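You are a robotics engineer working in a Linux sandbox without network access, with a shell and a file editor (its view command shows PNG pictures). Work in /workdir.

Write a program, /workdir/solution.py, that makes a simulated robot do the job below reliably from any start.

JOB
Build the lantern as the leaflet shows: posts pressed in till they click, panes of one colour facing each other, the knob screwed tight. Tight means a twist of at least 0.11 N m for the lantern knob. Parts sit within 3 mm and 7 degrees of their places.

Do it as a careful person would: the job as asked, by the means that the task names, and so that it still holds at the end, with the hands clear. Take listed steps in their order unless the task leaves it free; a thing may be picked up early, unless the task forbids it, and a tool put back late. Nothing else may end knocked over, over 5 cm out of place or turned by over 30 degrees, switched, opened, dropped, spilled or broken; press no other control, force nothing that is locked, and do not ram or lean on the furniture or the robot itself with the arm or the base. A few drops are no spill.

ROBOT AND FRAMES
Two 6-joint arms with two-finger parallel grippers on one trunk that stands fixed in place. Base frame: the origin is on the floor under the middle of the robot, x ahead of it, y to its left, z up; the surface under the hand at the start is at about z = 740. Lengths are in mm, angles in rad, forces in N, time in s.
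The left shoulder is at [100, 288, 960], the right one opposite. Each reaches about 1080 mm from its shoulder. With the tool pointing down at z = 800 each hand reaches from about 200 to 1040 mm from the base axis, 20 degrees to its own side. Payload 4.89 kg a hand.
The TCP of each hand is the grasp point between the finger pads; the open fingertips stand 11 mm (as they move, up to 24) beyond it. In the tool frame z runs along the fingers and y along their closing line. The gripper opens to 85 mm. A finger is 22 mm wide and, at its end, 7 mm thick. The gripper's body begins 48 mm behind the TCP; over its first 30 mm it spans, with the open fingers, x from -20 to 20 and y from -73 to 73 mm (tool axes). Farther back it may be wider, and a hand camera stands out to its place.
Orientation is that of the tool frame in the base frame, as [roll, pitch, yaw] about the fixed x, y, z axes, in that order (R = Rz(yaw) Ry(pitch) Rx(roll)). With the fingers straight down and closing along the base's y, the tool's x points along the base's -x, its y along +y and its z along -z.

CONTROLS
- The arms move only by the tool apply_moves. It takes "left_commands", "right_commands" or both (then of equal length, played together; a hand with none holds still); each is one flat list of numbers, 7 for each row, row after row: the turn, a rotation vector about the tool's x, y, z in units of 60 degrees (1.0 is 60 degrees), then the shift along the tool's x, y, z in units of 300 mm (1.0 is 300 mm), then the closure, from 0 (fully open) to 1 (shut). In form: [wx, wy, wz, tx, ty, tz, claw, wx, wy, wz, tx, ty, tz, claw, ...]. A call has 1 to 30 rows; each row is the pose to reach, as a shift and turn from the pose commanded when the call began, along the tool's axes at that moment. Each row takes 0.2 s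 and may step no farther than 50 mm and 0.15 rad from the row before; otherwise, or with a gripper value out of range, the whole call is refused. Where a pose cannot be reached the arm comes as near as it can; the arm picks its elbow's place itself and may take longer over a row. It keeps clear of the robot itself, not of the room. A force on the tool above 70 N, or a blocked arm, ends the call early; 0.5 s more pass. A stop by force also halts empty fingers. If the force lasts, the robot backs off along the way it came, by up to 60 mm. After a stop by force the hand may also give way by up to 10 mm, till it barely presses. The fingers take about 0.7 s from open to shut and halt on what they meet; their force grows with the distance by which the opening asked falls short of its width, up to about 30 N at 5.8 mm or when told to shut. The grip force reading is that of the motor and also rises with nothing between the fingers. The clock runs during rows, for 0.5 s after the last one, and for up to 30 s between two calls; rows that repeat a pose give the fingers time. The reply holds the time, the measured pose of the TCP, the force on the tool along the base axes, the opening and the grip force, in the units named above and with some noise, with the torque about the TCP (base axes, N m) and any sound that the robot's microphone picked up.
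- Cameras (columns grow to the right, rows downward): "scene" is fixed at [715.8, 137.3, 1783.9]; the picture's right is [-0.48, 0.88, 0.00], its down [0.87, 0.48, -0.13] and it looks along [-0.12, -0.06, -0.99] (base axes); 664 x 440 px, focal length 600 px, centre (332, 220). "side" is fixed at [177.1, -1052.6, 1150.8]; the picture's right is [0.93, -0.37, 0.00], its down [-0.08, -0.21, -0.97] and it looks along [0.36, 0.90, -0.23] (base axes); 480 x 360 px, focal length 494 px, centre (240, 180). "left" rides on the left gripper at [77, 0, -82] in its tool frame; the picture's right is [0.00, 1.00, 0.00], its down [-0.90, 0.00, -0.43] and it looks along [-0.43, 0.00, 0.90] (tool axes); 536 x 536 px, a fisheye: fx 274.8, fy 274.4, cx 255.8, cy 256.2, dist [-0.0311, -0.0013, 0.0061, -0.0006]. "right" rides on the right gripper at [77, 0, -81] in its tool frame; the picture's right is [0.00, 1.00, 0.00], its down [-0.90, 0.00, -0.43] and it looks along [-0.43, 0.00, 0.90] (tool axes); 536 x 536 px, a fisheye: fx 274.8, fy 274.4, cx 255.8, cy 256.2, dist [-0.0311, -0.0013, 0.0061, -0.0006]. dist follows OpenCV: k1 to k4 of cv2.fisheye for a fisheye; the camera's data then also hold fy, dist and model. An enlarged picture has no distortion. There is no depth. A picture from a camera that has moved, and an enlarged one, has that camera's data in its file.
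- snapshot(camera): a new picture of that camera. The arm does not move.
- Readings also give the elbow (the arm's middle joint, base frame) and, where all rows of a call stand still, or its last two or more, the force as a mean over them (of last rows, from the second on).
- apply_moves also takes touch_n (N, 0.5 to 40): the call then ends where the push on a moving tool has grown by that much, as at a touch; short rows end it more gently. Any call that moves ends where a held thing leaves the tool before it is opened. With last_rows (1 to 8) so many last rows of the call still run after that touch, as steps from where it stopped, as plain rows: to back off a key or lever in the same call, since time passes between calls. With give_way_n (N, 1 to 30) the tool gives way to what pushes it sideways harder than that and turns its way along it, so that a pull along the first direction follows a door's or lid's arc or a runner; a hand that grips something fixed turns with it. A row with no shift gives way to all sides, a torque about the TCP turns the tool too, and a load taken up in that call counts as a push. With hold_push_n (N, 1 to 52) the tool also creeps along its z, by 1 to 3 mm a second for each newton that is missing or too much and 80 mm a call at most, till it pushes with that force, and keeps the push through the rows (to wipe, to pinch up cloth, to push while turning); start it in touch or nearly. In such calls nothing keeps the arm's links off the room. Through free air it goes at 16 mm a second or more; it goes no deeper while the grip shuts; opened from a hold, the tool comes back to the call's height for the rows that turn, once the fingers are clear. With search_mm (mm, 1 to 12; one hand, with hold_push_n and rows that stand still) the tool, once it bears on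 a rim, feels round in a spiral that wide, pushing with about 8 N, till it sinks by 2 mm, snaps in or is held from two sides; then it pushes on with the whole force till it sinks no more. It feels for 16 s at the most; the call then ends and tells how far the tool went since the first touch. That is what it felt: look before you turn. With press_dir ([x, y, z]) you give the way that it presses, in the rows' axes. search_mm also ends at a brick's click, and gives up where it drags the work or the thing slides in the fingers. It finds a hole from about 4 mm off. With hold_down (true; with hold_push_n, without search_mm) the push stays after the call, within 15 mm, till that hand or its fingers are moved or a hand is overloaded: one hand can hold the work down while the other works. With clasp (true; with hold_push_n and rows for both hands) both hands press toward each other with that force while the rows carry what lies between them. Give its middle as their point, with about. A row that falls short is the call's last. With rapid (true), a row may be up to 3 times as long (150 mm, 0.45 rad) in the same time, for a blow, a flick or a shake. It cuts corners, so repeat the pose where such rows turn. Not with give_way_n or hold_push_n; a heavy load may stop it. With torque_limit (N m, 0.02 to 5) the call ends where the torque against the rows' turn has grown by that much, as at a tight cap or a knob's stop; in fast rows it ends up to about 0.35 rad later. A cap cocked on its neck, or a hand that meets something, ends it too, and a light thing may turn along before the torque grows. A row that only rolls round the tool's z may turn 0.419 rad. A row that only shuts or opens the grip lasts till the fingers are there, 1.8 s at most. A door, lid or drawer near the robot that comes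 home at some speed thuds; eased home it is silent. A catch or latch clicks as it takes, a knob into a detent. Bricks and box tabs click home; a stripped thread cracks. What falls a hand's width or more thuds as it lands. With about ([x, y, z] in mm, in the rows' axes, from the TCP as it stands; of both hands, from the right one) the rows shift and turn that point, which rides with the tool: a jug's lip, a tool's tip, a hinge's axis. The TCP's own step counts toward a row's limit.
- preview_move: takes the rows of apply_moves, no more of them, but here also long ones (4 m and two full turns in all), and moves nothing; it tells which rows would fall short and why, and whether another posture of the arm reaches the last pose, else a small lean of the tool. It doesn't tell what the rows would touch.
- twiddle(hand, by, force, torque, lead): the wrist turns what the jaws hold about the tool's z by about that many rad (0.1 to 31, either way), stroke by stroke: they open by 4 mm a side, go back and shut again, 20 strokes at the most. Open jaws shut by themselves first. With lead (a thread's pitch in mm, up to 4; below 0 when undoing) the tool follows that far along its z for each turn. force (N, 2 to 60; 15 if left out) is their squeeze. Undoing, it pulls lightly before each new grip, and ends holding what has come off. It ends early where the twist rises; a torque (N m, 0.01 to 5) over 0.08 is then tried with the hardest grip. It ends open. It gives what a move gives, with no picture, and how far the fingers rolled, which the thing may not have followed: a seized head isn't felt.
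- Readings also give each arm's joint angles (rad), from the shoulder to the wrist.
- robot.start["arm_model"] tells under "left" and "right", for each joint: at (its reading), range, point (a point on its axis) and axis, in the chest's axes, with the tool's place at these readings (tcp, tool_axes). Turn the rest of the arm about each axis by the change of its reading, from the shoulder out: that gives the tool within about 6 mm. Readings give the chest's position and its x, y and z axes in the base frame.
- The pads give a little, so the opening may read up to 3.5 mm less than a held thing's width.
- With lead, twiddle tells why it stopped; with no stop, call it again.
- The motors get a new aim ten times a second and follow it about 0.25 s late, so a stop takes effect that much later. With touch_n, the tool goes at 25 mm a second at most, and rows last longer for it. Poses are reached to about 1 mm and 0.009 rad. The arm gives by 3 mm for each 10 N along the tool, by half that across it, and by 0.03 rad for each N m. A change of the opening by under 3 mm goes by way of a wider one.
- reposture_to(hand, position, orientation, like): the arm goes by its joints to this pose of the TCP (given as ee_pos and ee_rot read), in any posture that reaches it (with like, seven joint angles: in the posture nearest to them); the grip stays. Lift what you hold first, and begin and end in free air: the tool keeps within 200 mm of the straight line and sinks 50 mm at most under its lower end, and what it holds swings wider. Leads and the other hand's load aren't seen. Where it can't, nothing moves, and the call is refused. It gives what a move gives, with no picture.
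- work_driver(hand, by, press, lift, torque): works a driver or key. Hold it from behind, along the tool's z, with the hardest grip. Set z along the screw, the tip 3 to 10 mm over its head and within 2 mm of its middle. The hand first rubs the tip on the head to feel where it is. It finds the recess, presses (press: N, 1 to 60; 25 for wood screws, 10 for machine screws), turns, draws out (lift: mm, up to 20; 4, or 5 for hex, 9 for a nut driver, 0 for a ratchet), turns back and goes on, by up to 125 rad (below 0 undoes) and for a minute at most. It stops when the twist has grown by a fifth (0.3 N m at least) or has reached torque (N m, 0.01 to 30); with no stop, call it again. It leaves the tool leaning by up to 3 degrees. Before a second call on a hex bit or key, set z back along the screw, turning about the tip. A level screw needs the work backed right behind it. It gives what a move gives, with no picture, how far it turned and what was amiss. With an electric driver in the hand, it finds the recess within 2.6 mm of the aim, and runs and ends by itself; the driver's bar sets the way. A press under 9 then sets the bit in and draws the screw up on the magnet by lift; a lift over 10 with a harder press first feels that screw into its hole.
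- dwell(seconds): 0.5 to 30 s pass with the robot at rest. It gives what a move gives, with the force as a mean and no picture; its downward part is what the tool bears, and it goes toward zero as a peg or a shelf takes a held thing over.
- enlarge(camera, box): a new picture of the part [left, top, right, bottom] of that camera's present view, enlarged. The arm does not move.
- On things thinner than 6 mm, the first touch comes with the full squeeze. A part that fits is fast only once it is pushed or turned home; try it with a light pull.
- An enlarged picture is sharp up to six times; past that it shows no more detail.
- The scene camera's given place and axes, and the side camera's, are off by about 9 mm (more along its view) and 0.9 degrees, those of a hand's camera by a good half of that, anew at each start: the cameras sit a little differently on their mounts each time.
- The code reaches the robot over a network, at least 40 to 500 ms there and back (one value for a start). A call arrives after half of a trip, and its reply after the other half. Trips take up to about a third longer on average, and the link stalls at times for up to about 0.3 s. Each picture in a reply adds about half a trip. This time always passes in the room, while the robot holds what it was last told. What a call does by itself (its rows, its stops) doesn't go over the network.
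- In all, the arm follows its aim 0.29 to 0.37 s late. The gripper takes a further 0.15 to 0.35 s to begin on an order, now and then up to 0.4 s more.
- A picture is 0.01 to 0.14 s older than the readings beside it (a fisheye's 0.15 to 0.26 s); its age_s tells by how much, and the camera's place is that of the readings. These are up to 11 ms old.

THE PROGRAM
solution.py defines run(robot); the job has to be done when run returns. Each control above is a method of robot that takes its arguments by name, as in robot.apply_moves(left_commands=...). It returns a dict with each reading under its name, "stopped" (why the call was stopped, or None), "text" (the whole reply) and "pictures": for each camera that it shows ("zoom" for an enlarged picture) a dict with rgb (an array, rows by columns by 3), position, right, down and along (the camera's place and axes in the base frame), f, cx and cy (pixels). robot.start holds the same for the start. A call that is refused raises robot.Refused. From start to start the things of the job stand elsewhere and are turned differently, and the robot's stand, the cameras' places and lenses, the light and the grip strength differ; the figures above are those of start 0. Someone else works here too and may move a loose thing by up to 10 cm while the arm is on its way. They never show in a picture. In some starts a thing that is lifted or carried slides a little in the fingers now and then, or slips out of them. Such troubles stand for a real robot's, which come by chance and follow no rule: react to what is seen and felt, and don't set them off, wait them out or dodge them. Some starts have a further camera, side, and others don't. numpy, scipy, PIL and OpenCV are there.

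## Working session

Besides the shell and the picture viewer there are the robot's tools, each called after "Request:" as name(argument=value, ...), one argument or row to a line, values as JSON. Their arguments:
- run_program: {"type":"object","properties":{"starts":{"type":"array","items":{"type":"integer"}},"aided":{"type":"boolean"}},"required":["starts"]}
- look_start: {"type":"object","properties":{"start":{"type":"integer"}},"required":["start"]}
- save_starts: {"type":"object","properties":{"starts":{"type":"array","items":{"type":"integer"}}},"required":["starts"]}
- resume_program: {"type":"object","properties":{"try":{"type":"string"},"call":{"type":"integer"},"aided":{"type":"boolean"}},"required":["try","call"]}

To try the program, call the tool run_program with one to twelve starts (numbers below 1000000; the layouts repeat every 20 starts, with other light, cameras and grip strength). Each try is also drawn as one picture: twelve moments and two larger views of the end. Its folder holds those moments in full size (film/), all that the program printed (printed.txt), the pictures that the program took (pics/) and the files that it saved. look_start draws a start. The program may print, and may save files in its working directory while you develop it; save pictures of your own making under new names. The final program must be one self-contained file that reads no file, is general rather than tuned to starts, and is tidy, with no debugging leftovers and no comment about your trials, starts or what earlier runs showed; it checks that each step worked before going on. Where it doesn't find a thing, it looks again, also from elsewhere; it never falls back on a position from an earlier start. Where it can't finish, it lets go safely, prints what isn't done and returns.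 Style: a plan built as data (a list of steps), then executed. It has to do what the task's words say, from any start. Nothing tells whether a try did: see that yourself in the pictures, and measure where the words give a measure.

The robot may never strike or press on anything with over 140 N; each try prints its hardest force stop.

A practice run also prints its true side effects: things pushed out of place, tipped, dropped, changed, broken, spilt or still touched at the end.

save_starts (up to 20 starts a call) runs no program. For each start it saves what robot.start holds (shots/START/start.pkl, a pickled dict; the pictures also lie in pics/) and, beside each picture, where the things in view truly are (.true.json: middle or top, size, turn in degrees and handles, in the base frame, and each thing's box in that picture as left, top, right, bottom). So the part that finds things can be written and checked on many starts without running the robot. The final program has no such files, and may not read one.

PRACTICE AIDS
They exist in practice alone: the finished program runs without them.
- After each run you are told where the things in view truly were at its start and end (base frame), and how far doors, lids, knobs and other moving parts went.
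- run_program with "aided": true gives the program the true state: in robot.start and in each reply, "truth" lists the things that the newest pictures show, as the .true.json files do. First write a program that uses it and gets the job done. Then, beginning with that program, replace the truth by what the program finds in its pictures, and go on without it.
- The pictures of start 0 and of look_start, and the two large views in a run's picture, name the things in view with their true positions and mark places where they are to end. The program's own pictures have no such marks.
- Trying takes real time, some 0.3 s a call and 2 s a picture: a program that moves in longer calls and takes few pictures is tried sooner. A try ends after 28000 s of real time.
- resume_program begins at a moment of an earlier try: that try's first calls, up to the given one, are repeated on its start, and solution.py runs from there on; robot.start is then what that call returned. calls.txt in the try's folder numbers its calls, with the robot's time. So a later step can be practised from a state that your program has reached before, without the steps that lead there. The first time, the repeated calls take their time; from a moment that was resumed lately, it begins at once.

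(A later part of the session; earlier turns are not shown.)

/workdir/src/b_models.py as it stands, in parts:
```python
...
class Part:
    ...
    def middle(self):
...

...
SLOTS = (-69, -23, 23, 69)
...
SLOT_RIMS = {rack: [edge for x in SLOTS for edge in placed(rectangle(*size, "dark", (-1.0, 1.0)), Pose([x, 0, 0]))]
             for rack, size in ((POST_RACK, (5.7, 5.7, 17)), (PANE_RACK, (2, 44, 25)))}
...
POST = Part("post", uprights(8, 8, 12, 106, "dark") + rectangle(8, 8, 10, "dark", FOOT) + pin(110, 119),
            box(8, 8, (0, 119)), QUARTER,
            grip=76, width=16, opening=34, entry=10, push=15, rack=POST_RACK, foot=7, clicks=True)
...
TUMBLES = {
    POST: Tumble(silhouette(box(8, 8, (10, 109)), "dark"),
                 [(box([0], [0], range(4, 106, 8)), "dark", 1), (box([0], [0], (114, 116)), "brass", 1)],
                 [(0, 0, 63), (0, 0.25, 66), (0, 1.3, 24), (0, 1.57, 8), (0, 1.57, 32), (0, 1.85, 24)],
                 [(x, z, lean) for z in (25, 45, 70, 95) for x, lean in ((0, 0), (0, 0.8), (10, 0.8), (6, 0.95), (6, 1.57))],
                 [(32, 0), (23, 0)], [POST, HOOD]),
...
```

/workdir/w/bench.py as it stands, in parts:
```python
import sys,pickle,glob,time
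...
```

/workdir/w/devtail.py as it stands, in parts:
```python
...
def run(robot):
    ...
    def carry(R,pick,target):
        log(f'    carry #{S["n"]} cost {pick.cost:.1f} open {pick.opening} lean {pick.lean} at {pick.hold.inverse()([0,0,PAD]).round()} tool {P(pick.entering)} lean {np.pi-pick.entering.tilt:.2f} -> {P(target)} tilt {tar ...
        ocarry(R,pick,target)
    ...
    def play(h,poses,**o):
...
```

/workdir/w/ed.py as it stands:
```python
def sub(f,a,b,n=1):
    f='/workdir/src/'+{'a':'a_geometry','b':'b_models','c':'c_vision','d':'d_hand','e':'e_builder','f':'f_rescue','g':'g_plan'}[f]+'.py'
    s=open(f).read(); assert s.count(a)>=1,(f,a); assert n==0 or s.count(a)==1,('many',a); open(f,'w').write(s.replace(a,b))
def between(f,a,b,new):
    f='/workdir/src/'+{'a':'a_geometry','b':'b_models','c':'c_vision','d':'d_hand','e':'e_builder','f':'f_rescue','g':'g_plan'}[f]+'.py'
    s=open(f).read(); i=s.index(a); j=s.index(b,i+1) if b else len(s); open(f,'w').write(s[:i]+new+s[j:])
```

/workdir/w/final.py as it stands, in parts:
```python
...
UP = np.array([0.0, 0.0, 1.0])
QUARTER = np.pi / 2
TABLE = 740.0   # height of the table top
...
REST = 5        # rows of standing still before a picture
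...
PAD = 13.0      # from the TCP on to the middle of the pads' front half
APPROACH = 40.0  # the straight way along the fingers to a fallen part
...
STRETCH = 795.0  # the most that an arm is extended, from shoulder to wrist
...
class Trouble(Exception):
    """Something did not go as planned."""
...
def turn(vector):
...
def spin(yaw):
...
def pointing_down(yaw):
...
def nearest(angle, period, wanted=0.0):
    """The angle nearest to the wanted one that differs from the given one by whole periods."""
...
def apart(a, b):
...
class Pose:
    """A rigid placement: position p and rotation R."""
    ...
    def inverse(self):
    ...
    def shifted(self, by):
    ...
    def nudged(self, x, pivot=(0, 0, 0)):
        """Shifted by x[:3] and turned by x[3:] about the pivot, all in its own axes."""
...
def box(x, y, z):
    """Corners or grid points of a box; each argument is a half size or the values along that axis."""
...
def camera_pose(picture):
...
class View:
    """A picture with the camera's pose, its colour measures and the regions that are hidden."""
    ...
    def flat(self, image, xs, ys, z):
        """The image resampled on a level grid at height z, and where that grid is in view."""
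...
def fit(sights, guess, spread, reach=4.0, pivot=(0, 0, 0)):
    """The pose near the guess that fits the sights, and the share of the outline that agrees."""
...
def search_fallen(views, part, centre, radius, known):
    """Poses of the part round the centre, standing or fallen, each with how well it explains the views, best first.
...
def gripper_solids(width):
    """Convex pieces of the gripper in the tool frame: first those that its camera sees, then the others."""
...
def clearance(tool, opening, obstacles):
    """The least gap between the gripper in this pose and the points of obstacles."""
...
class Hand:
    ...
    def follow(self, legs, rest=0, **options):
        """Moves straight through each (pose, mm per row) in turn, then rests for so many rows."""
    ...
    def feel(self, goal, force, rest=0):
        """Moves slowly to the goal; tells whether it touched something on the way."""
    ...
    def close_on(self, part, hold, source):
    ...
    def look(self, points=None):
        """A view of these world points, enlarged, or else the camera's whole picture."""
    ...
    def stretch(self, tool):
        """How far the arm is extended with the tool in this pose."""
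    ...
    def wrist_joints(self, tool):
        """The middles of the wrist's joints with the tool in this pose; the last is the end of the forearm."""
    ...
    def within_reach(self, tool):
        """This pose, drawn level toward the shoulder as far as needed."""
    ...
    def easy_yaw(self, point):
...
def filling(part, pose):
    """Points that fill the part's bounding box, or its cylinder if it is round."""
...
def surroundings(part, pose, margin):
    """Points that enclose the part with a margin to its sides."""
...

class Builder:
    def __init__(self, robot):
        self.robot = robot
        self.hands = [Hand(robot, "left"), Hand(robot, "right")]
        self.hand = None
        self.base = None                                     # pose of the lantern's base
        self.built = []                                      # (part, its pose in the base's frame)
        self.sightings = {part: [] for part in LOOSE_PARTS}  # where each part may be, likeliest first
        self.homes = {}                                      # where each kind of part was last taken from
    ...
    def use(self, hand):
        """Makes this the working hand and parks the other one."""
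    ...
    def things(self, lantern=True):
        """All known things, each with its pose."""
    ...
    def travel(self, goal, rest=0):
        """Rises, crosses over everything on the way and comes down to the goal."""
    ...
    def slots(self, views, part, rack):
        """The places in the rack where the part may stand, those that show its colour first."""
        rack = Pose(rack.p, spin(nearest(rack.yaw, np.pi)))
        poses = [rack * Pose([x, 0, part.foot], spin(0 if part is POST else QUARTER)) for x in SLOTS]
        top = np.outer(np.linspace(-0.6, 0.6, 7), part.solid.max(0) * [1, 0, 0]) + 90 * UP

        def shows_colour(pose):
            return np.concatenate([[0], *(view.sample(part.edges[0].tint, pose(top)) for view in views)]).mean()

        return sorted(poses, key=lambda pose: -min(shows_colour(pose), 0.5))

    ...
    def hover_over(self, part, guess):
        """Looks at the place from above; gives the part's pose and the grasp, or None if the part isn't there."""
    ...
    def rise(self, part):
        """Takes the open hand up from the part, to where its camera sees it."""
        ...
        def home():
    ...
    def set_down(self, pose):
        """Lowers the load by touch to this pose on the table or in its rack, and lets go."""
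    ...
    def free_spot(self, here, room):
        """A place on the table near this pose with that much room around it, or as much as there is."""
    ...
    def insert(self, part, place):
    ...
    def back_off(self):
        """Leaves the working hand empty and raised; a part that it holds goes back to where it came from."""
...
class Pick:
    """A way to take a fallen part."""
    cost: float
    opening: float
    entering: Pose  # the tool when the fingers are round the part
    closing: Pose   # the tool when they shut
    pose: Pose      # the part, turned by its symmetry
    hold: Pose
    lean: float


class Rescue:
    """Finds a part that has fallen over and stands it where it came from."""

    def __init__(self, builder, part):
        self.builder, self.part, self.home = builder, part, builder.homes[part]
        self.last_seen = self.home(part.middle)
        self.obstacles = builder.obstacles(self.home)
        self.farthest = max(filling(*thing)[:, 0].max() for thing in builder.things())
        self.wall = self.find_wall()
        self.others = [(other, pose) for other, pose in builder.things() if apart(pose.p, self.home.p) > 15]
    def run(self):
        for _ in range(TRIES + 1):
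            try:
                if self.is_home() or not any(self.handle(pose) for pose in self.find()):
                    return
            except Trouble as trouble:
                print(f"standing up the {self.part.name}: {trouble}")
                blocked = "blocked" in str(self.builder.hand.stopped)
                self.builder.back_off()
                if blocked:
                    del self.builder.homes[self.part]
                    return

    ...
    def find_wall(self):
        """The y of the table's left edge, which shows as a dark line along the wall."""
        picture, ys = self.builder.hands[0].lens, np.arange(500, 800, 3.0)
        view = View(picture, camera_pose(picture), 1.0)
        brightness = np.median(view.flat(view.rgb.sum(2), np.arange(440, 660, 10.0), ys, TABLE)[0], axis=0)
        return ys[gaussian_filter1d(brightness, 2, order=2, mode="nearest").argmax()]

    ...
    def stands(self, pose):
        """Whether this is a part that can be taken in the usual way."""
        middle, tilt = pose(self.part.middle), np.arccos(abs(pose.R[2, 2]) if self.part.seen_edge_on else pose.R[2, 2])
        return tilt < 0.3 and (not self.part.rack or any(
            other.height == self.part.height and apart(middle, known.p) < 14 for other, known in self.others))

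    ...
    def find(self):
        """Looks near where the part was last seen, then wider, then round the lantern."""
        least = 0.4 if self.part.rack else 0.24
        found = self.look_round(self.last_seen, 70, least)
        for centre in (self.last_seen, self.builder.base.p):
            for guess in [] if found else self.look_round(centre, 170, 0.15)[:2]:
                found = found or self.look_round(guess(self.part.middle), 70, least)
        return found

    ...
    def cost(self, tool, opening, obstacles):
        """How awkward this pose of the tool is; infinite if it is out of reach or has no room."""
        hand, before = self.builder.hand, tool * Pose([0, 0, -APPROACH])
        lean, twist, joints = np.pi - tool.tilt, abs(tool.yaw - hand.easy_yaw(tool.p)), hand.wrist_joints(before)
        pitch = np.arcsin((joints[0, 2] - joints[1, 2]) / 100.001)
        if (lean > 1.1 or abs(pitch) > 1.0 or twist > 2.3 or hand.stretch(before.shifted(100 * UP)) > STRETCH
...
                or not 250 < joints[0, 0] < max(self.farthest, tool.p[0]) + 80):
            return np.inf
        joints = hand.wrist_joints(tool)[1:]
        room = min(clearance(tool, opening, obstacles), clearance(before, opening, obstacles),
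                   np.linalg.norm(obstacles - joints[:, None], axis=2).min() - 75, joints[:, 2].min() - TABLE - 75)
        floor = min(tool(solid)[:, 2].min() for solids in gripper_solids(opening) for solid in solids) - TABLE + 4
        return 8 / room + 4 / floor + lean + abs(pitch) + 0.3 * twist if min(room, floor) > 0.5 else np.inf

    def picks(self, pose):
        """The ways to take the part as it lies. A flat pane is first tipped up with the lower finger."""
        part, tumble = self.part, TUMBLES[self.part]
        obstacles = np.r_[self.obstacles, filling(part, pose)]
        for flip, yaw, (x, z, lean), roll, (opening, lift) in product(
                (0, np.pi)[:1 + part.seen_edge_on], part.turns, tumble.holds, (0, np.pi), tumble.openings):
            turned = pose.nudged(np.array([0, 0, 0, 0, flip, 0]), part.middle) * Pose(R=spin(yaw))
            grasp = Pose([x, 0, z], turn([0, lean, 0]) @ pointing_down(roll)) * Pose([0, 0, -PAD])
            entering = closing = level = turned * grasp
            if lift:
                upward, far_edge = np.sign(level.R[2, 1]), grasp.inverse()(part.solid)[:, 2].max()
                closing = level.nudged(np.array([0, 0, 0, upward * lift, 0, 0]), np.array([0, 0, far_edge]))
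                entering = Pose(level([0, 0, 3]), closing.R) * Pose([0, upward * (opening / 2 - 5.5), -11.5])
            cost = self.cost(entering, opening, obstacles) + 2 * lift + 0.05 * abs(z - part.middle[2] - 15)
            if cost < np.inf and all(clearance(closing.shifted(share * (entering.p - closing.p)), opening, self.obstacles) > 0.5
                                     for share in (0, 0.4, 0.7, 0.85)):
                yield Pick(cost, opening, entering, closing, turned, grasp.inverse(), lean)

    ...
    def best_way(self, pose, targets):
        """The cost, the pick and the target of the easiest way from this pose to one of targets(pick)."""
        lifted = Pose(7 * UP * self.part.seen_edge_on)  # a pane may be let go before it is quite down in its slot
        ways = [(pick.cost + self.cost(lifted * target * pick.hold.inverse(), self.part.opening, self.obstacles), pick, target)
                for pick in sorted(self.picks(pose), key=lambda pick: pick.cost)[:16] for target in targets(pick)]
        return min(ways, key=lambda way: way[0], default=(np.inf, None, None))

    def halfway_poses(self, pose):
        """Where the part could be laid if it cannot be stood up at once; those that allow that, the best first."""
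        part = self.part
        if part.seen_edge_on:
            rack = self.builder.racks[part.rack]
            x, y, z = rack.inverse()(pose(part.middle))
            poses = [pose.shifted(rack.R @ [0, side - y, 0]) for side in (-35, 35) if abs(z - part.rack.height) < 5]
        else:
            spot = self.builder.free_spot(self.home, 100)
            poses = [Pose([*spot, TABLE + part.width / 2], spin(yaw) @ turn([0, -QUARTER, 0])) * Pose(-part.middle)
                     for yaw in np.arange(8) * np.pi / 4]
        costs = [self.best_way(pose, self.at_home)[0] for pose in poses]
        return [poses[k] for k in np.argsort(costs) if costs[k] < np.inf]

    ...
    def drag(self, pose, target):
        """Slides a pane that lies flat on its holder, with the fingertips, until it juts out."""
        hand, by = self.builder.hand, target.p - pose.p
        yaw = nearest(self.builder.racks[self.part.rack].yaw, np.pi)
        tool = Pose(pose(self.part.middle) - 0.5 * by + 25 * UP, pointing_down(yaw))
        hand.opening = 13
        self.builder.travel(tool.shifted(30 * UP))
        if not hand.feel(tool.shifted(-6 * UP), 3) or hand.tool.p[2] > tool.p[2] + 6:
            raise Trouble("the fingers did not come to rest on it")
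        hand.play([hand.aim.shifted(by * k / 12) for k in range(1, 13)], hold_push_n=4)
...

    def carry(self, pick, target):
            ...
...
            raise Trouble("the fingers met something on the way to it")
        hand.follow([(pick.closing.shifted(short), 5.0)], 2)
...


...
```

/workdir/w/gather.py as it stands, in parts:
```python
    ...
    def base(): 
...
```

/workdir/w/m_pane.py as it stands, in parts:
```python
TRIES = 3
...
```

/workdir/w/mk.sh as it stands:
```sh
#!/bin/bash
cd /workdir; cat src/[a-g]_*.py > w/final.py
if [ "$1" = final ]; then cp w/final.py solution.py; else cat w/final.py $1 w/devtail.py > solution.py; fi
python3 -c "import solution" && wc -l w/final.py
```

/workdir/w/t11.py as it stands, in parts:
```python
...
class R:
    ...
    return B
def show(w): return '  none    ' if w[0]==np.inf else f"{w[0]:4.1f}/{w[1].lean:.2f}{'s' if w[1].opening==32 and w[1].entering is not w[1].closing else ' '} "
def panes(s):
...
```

```bash
cd /workdir && grep -B3 -A0 "dragged" runs/025_start5/log.txt | grep -E "wiggled|touch|dragged" | cut -c1-120; cat > src/f_rescue.py <<'EOF'
# ---------------------------------------------------------------- parts that have fallen over

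@dataclass
class Pick:
    """A way to take a fallen part."""
    cost: float
    opening: float
    entering: Pose  # the tool when the fingers are round the part
    closing: Pose   # the tool when they shut
    pose: Pose      # the part, turned by its symmetry
    hold: Pose
    tip: float      # angle at which a pane that is held like this enters its slot, corner first


class Rescue:
    """Finds a part that has fallen over and stands it where it came from."""

    def __init__(self, builder, part):
        self.builder, self.part, self.home = builder, part, builder.homes[part]
        self.last_seen = self.home(part.middle)
        self.obstacles = builder.obstacles(self.home)
        self.farthest = max(filling(*thing)[:, 0].max() for thing in builder.things())
        self.wall = self.find_wall()

    def run(self):
        """Works in rounds of looking and moving until the part is home or there is no room to take it."""
        for _ in range(2 * TRIES):
            try:
                if self.is_home() or not self.handle(self.find()):
                    return
            except Trouble as trouble:
                print(f"standing up the {self.part.name}: {trouble}")
                blocked = "blocked" in str(self.builder.hand.stopped)
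                self.builder.back_off()
                if blocked:
                    del self.builder.homes[self.part]
                    return

    # ---- finding it

    def find_wall(self):
        """The y of the table's left edge, which shows as a dark line along the wall."""
        picture, ys = self.builder.hands[0].lens, np.arange(500, 800, 3.0)
        view = View(picture, camera_pose(picture), 1.0)
        brightness = np.median(view.flat(view.rgb.sum(2), np.arange(440, 660, 10.0), ys, TABLE)[0], axis=0)
        return ys[gaussian_filter1d(brightness, 2, order=2, mode="nearest").argmax()]

    def hand_near(self, point):
        return self.builder.use(self.builder.hands[int(point[1] < 0)])

    def others(self):
        return [(other, pose) for other, pose in self.builder.things() if apart(pose.p, self.home.p) > 15]

    def is_home(self):
        if apart(self.last_seen, self.home.p) > 15:
            return False
        self.hand_near(self.home.p)
        found = self.builder.hover_over(self.part, self.home)
        if not found or self.part.rack and apart(found[0].p, self.home.p) > 8:
            return False
        sightings = self.builder.sightings[self.part]
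        sightings[:] = [found[0]] + [pose for pose in sightings if self.part.rack and apart(pose.p, self.home.p) > 15]
        return True

    def stands(self, pose):
        """Whether this is a part that can be taken in the usual way."""
        upright = abs(pose.R[2, 2]) if self.part.seen_edge_on else pose.R[2, 2]
        return upright > 0.95 and (not self.part.rack or any(
            other.rack is self.part.rack and apart(pose(self.part.middle), known.p) < 14 for other, known in self.others()))

    def views_of(self, centre, height, window):
        hand, views = self.hand_near(centre), []
        for x, y in ((-20, 0), (60, 70), (60, -70)):
            spot = [centre[0] + x, centre[1] + y, TABLE + height]
            self.builder.travel(hand.within_reach(Pose(spot, pointing_down(0))), REST)
            views.append(hand.look(window))
        return views

    def look_round(self, centre, radius, least):
        """The likeliest pose in which such a part lies round the centre, or None."""
        views = self.views_of(centre, 130 + radius, centre + box(radius, radius, 30))
        alike = [surroundings(other, pose, 3) for other, pose in self.others() if other in TUMBLES[self.part].alike]
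        return next((pose for pose, score in search_fallen(views, self.part, centre, radius, alike)
                     if score > least and not self.stands(pose)), None)

    def find(self):
        """Looks near where the part was last seen, then wider, then round the lantern."""
        least = 0.45 if self.part.rack else 0.24
        pose = self.look_round(self.last_seen, 70, least)
        for centre in (self.last_seen, self.builder.base.p):
            guess = None if pose else self.look_round(centre, 170, 0.15)
            pose = pose or guess and self.look_round(guess(self.part.middle), 70, least)
        return pose

    def measure_rack(self):
        """Updates the pose of the part's rack, of its slot and of all that stands in the rack."""
        builder, rack = self.builder, self.part.rack
        before = builder.racks[rack]
        views = self.views_of(before.p, 220, surroundings(rack, before, 12))
        now, agreement = fit([(view, rack.edges + SLOT_RIMS[rack]) for view in views], before, [4, 4, 0, 0, 0, 0.05], 8)
        if agreement > 0.25:
            builder.racks[rack] = now
            for poses in (poses for part, poses in builder.sightings.items() if part.rack is rack):
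                poses[:] = [now * before.inverse() * pose for pose in poses]
            self.home = min(slot_poses(self.part, now), key=lambda slot: apart(slot.p, self.home.p))
            self.obstacles = builder.obstacles(self.home)

    # ---- choosing a way

    def cost(self, tool, opening, obstacles):
        """How awkward this pose of the tool is; infinite if it is out of reach or has no room."""
        hand, before = self.builder.hand, tool * Pose([0, 0, -APPROACH])
        lean, twist, joints = np.pi - tool.tilt, abs(tool.yaw - hand.easy_yaw(tool.p)), hand.wrist_joints(before)
        pitch = np.arcsin((joints[0, 2] - joints[1, 2]) / 100.001)
        if (lean > 1.1 or abs(pitch) > 1.0 or twist > 2.3 or hand.stretch(before.shifted(100 * UP)) > STRETCH
                or hand.sign * joints[0, 1] < -200 or joints[:, 1].max() > self.wall - 72
                or not 250 < joints[0, 0] < max(self.farthest, tool.p[0]) + 80):
            return np.inf
        joints = hand.wrist_joints(tool)[1:]
        room = min(clearance(tool, opening, obstacles), clearance(before, opening, obstacles),
                   np.linalg.norm(obstacles - joints[:, None], axis=2).min() - 75, joints[:, 2].min() - TABLE - 75)
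        floor = min(tool(solid)[:, 2].min() for solids in gripper_solids(opening) for solid in solids) - TABLE + 4
        return 8 / room + 4 / floor + lean + abs(pitch) + 0.3 * twist if min(room, floor) > 0.5 else np.inf

    def picks(self, pose):
        """The ways to take the part as it lies. A flat pane is first tipped up with the lower finger."""
        part, tumble = self.part, TUMBLES[self.part]
        obstacles = np.r_[self.obstacles, filling(part, pose)]
        for flip, yaw, (x, z, lean), roll, (opening, lift) in product(
                (0, np.pi)[:1 + part.seen_edge_on], part.turns, tumble.holds, (0, np.pi), tumble.openings):
            turned = pose.nudged(np.array([0, 0, 0, 0, flip, 0]), part.middle) * Pose(R=spin(yaw))
            grasp = Pose([x, 0, z], turn([0, lean, 0]) @ pointing_down(roll)) * Pose([0, 0, -PAD])
            entering = closing = level = turned * grasp
            if lift:
                upward, far_edge = np.sign(level.R[2, 1]), grasp.inverse()(part.solid)[:, 2].max()
                closing = level.nudged(np.array([0, 0, 0, upward * lift, 0, 0]), np.array([0, 0, far_edge]))
                entering = Pose(level([0, 0, 3]), closing.R) * Pose([0, upward * (opening / 2 - 5.5), -11.5])
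            cost = self.cost(entering, opening, obstacles) + 3 * lift + 0.05 * abs(z - part.middle[2] - 15)
            way = (closing.shifted(share * (entering.p - closing.p)) for share in (0, 0.4, 0.7, 0.85))
            if cost < np.inf and all(clearance(tool, opening, self.obstacles) > 0.5 for tool in way):
                yield Pick(cost, opening, entering, closing, turned, grasp.inverse(),
                           max(0, lean - 0.95, 0.6 * lift) * part.seen_edge_on)

    def at_home(self, pick):
        """The poses in which the part, held like this, can be put back where it came from."""
        tipping = np.array([30 * pick.tip, 0, 0, 0, -pick.tip, 0])
        return [(self.home * Pose(R=spin(yaw))).nudged(tipping, self.part.solid[0]) for yaw in self.part.turns]

    def best_way(self, pose, targets):
        """The cost, the pick and the target of the easiest way from this pose to one of targets(pick)."""
        spare = 7 * UP * self.part.seen_edge_on  # a pane may be let go before it is quite down in its slot
        ways = [(pick.cost + self.cost(target.shifted(spare) * pick.hold.inverse(), self.part.opening, self.obstacles),
                 pick, target)
                for pick in sorted(self.picks(pose), key=lambda pick: pick.cost)[:16] for target in targets(pick)]
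        return min(ways, key=lambda way: way[0], default=(np.inf, None, None))

    def jutting_poses(self, pose):
        """Where a pane that lies on its holder can be slid to so that it juts out over an edge."""
        part, rack = self.part, self.builder.racks[self.part.rack]
        x, y, z = rack.inverse()(pose(part.middle))
        if abs(pose.R[2, 1]) < 0.9 or not 10 < z < 32:
            return []
        level = Pose(R=turn(np.cross(pose.R[:, 1], UP) * np.sign(pose.R[2, 1])) @ pose.R) * Pose(-part.middle)
        x, y, tall = np.clip(x, -66, 66), np.clip(y, -20, 20), self.obstacles[self.obstacles[:, 2] > TABLE + 30]
        poses = []
        for spot in ((x, -36), (x, 36), (-72, y), (72, y)):
            end = level.shifted(rack([*spot, part.rack.height + 1.5]))
            way = [end.shifted(share * (pose(part.middle) - end(part.middle))) for share in (0, 0.25, 0.5)]
            if not any((abs(each.inverse()(tall) - part.middle) < [44.5, 15, 50]).all(1).any() for each in way):
                poses.append(end)
        return poses

    def halfway_poses(self, pose):
        """Where the part could be laid if it cannot be stood up at once; those that allow that, the best first."""
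        part = self.part
        if part.seen_edge_on:
            poses = self.jutting_poses(pose)
        else:
            spot = [*self.builder.free_spot(self.home, 100), TABLE + part.width / 2]
            poses = [Pose(spot, spin(yaw) @ turn([0, -QUARTER, 0])) * Pose(-part.middle) for yaw in np.arange(8) * np.pi / 4]
        costs = [self.best_way(each, self.at_home)[0] + 0.03 * apart(each.p, pose.p) for each in poses]
        return [poses[k] for k in np.argsort(costs) if costs[k] < np.inf]

    # ---- doing it

    def handle(self, pose):
        """Brings the part home or a stage nearer to it; tells whether that was possible."""
        if not pose:
            return False
        self.last_seen = pose(self.part.middle)
        if self.part.rack:
            self.measure_rack()
        self.hand_near(self.last_seen)
        cost, pick, target = self.best_way(pose, self.at_home)
        if cost == np.inf:
            poses = self.halfway_poses(pose)
            if poses and self.part.seen_edge_on:
                self.drag(poses[0](self.part.middle) - self.last_seen)
                return True
            cost, pick, target = self.best_way(pose, lambda pick: poses[:4])
        if cost < np.inf:
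            self.carry(pick, target)
        return cost < np.inf

    def drag(self, by):
        """Slides a pane that lies on its holder with the fingertips. They slip on it, so they go a little farther."""
        hand, heading = self.builder.hand, by * [1, 1, 0] / np.hypot(*by[:2])
        yaw = nearest(self.builder.racks[self.part.rack].yaw, np.pi)
        tool = Pose(self.last_seen - 15 * heading + 25 * UP, pointing_down(yaw))
        hand.opening = 13
        self.builder.travel(tool.shifted(30 * UP))
        if not hand.feel(tool.shifted(-10 * UP), 3) or hand.tool.p[2] > tool.p[2] + 8:
            raise Trouble("the fingers did not come to rest on it")
        hand.play([hand.aim.shifted((by + 8 * heading) * k / 16) for k in range(1, 17)], hold_push_n=4)
        self.last_seen = self.last_seen + by
        self.builder.rise(self.part)

    def carry(self, pick, target):
        hand, part = self.builder.hand, self.part
        hand.opening = pick.opening
        self.builder.travel(pick.entering * Pose([0, 0, -APPROACH]))
        if hand.feel(pick.entering, 3):
            hand.follow([(hand.aim * Pose([0, 0, -1]), 1.0)], 2)
        short = hand.tool.p - pick.entering.p
        if np.linalg.norm(short) > 9:
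            hand.follow([(hand.aim * Pose([0, 0, -APPROACH]), 8.0)])
            raise Trouble("the fingers met something on the way to it")
        hand.follow([(pick.closing.shifted(short), 5.0)], 2)
        hand.close_on(part, pick.hold.shifted(-short @ pick.closing.R * [1, 0, 1]), pick.pose)
        if not part.seen_edge_on:
            hand.follow([(hand.aim.shifted(15 * UP), 5.0)], REST)
            pose = hand.tool * hand.hold
            pose, agreement = fit([(hand.look(surroundings(part, pose, 5)), TUMBLES[part].edges)], pose,
                                  [2, 0.3, 2, 0.005, 0.04, 0], 4, part.middle)
            hand.hold = hand.tool.inverse() * pose if agreement > 0.3 else hand.hold
        self.builder.set_down(target)
        self.last_seen = target(part.middle)


EOF
cat > w/e10.py <<'EOF'
import sys; sys.path.insert(0,'w')
from ed import *
sub('e','''class Builder:''','''def slot_poses(part, rack):
    """The poses in which the part can stand in its rack."""
    rack = Pose(rack.p, spin(nearest(rack.yaw, np.pi)))
    return [rack * Pose([x, 0, part.foot], spin(0 if part is POST else QUARTER)) for x in SLOTS]


class Builder:''')
sub('e','''        rack = Pose(rack.p, spin(nearest(rack.yaw, np.pi)))
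        poses = [rack * Pose([x, 0, part.foot], spin(0 if part is POST else QUARTER)) for x in SLOTS]
        top =''','''        top =''')
sub('e','return sorted(poses, key=lambda pose: -min(shows_colour','return sorted(slot_poses(part, rack), key=lambda pose: -min(shows_colour')
EOF
python3 w/e10.py && sed -i 's/lean {pick.lean} at/tip {pick.tip:.2f} at/; s/wrap(Rescue,.drag.,lambda R,r,a,b:log(.    dragged.,(b.p-a.p).round()))/wrap(Rescue,"drag",lambda R,r,by:log("    dragged",by.round()))\n    wrap(Rescue,"measure_rack",lambda R,r:log("    rack q%.2f"%S["q"],P(R.builder.racks[R.part.rack]),tr(R.part.rack.name,R.builder.racks[R.part.rack])))/' w/devtail.py && sed -i 's/{w\[1\].lean:.2f}/{w[1].tip:.2f}/' w/t11.py && w/mk.sh w/m_pane.py && grep -n "dragged" w/devtail.py | cut -c1-120 && time python3 w/t11.py panes | sort -n
```

```text
      #261 454.2 apply_moves [468.8, 338.3, 792.3] F [-0.3, -0.8, -0.2] w 12.7 ['touch']
      wiggled to [468.8 299.1 792.1]
    dragged [  0. -38.   0.]
      #272 483.6 apply_moves [470.5, 311.4, 792.2] F [0.4, -0.1, 1.1] w 12.7 ['touch']
      wiggled to [471.1 291.2 792.1]
    dragged [  0. -21.   0.]
1515 w/final.py
82:    wrap(Rescue,"drag",lambda R,r,by:log("    dragged",by.round()))
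 0 y  13  9.4/0.36s   drag0   11.0/0.00  10.6/0.36s  8.2/0.62s   drag0     drag2    8.5/0.36s   drag4    4.2/0.00   659.0
 1 y -14  9.5/0.00  10.0/0.00   9.9/0.00  10.8/0.36s 10.5/0.36s 11.1/0.62s   drag0    8.2/0.36s   drag1    4.3/0.00   701.0
 2 y  16  9.4/0.36s  9.9/0.00   9.3/0.00  10.6/0.36s  8.2/0.62s 12.0/0.62s   drag3    8.4/0.36s   drag4    4.2/0.00   671.0
 3 y  36  9.5/0.36s   drag0    8.9/0.00   7.0/0.62s  8.3/0.62s 11.1/0.62s   drag2    8.1/0.36s   drag3    4.1/0.00   710.0
 4 y  37  9.7/0.36s   drag0    9.3/0.00   7.5/0.62s 10.3/0.36s 11.8/0.62s   drag2    7.8/0.36s   drag3    4.1/0.00   623.0
 5 y   0 10.0/0.36s 11.7/0.00   9.3/0.00   8.0/0.62s  8.4/0.62s 12.5/0.62s   drag2    9.6/0.62s   drag3    4.3/0.00   653.0
 6 y   3  9.5/0.36s 11.8/0.00   9.4/0.00  10.6/0.36s 10.2/0.36s   drag0     drag2     drag1     drag2    4.3/0.00   614.0
 7 y  10  9.9/0.36s 10.0/0.00   9.5/0.00   7.9/0.62s  8.3/0.62s 12.3/0.62s 11.5/0.62s  9.4/0.62s   drag3    4.3/0.00   617.0
 8 y   5  9.6/0.36s  9.9/0.00   9.2/0.00  10.5/0.36s 10.2/0.36s 12.1/0.62s   drag2     drag1     drag2    4.3/0.00   671.0
 9 y   4  9.9/0.36s  9.9/0.00   9.6/0.00  10.7/0.36s 10.1/0.36s   drag0   11.5/0.62s   drag2     drag2    4.3/0.00   659.0
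10 y -12  9.6/0.36s  9.8/0.00   9.2/0.00  10.5/0.36s 10.2/0.36s 11.9/0.62s   drag0    8.7/0.36s   drag1    4.3/0.00   566.0
11 y  23  9.5/0.36s   drag0    9.8/0.00  10.7/0.36s 10.2/0.36s 10.9/0.62s   drag2    8.9/0.62s   drag3    4.2/0.00   656.0
12 y -19  9.5/0.36s  9.8/0.00   9.1/0.00  10.4/0.36s 10.2/0.36s 11.8/0.62s   drag1    9.3/0.62s   drag2    4.3/0.00   560.0
13 y  25  9.6/0.36s  9.9/0.00   9.9/0.00  10.8/0.36s 10.3/0.36s 11.0/0.62s 13.0/0.62s  8.1/0.36s   drag4    4.2/0.00   614.0
14 y  12  9.3/0.36s 10.0/0.00   9.6/0.00   8.8/0.62s 10.2/0.36s 12.5/0.62s   drag3    9.9/0.62s   drag3    4.2/0.00   560.0
15 y   7  9.7/0.36s  9.9/0.00   9.2/0.00   8.0/0.62s 10.1/0.36s 12.4/0.62s   drag2    9.6/0.62s   drag3    4.3/0.00   662.0
16 y  11  9.4/0.36s 12.5/0.00   9.4/0.00  10.6/0.36s 10.2/0.36s 12.0/0.62s   drag1    8.4/0.36s   drag2    4.3/0.00   611.0
17 y  18  9.9/0.36s   drag0   11.2/0.00   8.9/0.62s 10.3/0.36s   drag0     drag0    8.3/0.36s   drag2    4.2/0.00   569.0
18 y  22  9.6/0.36s 10.0/0.00   9.6/0.00   8.7/0.62s 10.4/0.36s 12.1/0.62s 11.6/0.62s 10.0/0.62s   drag4    4.2/0.00   560.0
19 y  -8  9.7/0.36s 11.3/0.00  11.2/0.00  10.6/0.36s 10.1/0.36s 12.1/0.62s   drag1     drag2     drag2    4.4/0.00   611.0
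real	3m31.381s
user	6m48.004s
sys	0m1.691s
```

```bash
cd /workdir && ls && wc -l src/*.py keep/final_020.py && cat w/mk.sh && cat w/m_pane.py
```

```text
keep
pics
runs
shots
solution.py
src
start0
w
   122 src/a_geometry.py
   217 src/b_models.py
   214 src/c_vision.py
   175 src/d_hand.py
   493 src/e_builder.py
   239 src/f_rescue.py
    55 src/g_plan.py
  1154 keep/final_020.py
  2669 total
#!/bin/bash
cd /workdir; cat src/[a-g]_*.py > w/final.py
if [ "$1" = final ]; then cp w/final.py solution.py; else cat w/final.py $1 w/devtail.py > solution.py; fi
python3 -c "import solution" && wc -l w/final.py
TRIES = 3
_take = Builder.take
_DROPS = {'left': 0}
def take(B, part):
    _take(B, part)
    if not _DROPS['left']: return
    _DROPS['left'] -= 1
    hand, rng = B.hand, _DROPS['rng']
    start = hand.aim
    level = TABLE + 135 + part.grip + HOVER
    way = (B.base.p - start.p) * [1, 1, 0]; way /= np.linalg.norm(way)
    poses = [start.shifted(UP * 25 * k / 3) for k in (1, 2, 3)]
    n = int((level - poses[-1].p[2]) / 25) + 1
    z0 = poses[-1].p[2]
    off = np.r_[rng.normal(0, 5 if part is POST else 2, 2), 0]
    poses += [start.at_height(z0 + (level - z0) * k / n).shifted(off) for k in range(1, n + 1)]
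    poses += [poses[-1].shifted(way * 28 * k) for k in range(1, 5)]
    k = int(rng.integers(4, len(poses) - 3)) if part.rack else len(poses) - 5
    back, rows = hand.aim.inverse(), []
    poses = poses[:k + 5]
    for i, pose in enumerate(poses):
        step = back * pose
        rows += [*turn_of(step.R) / (np.pi / 3), *step.p / 300, 1 if i < k else 1 - (part.width + 8) / 85]
    hand.read(B.robot.apply_moves(**{f"{hand.side}_commands": [float(v) for v in rows]}))
    hand.aim = poses[-1] if not hand.stopped else hand.tool
    hand.grip(0)
    hand.follow([(hand.aim, 1.0)])
Builder.take = take
def _with_drop(action):
    def act(*a):
        if _DROPS.get('step') is not a[-1]:
            _DROPS['step'] = a[-1]; _DROPS['left'] = 1
        action(*a)
    return act
_make_plan = make_plan
def make_plan(B):
    _DROPS['rng'] = np.random.default_rng(int(abs(B.hands[0].start[0] * 1000 + B.hands[0].white[0] * 77)))
    plan = _make_plan(B)
    return plan[:4] + plan[7:11] + [(t, _with_drop(a), g) for t, a, g in plan[11:15]]
def run(robot):
    builder = Builder(robot)
    for step in make_plan(builder):
        if not carry_out(builder, *step): print('FAILED', step[0]); break
    carry_out(builder, "take the hands away", builder.withdraw, ())
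```

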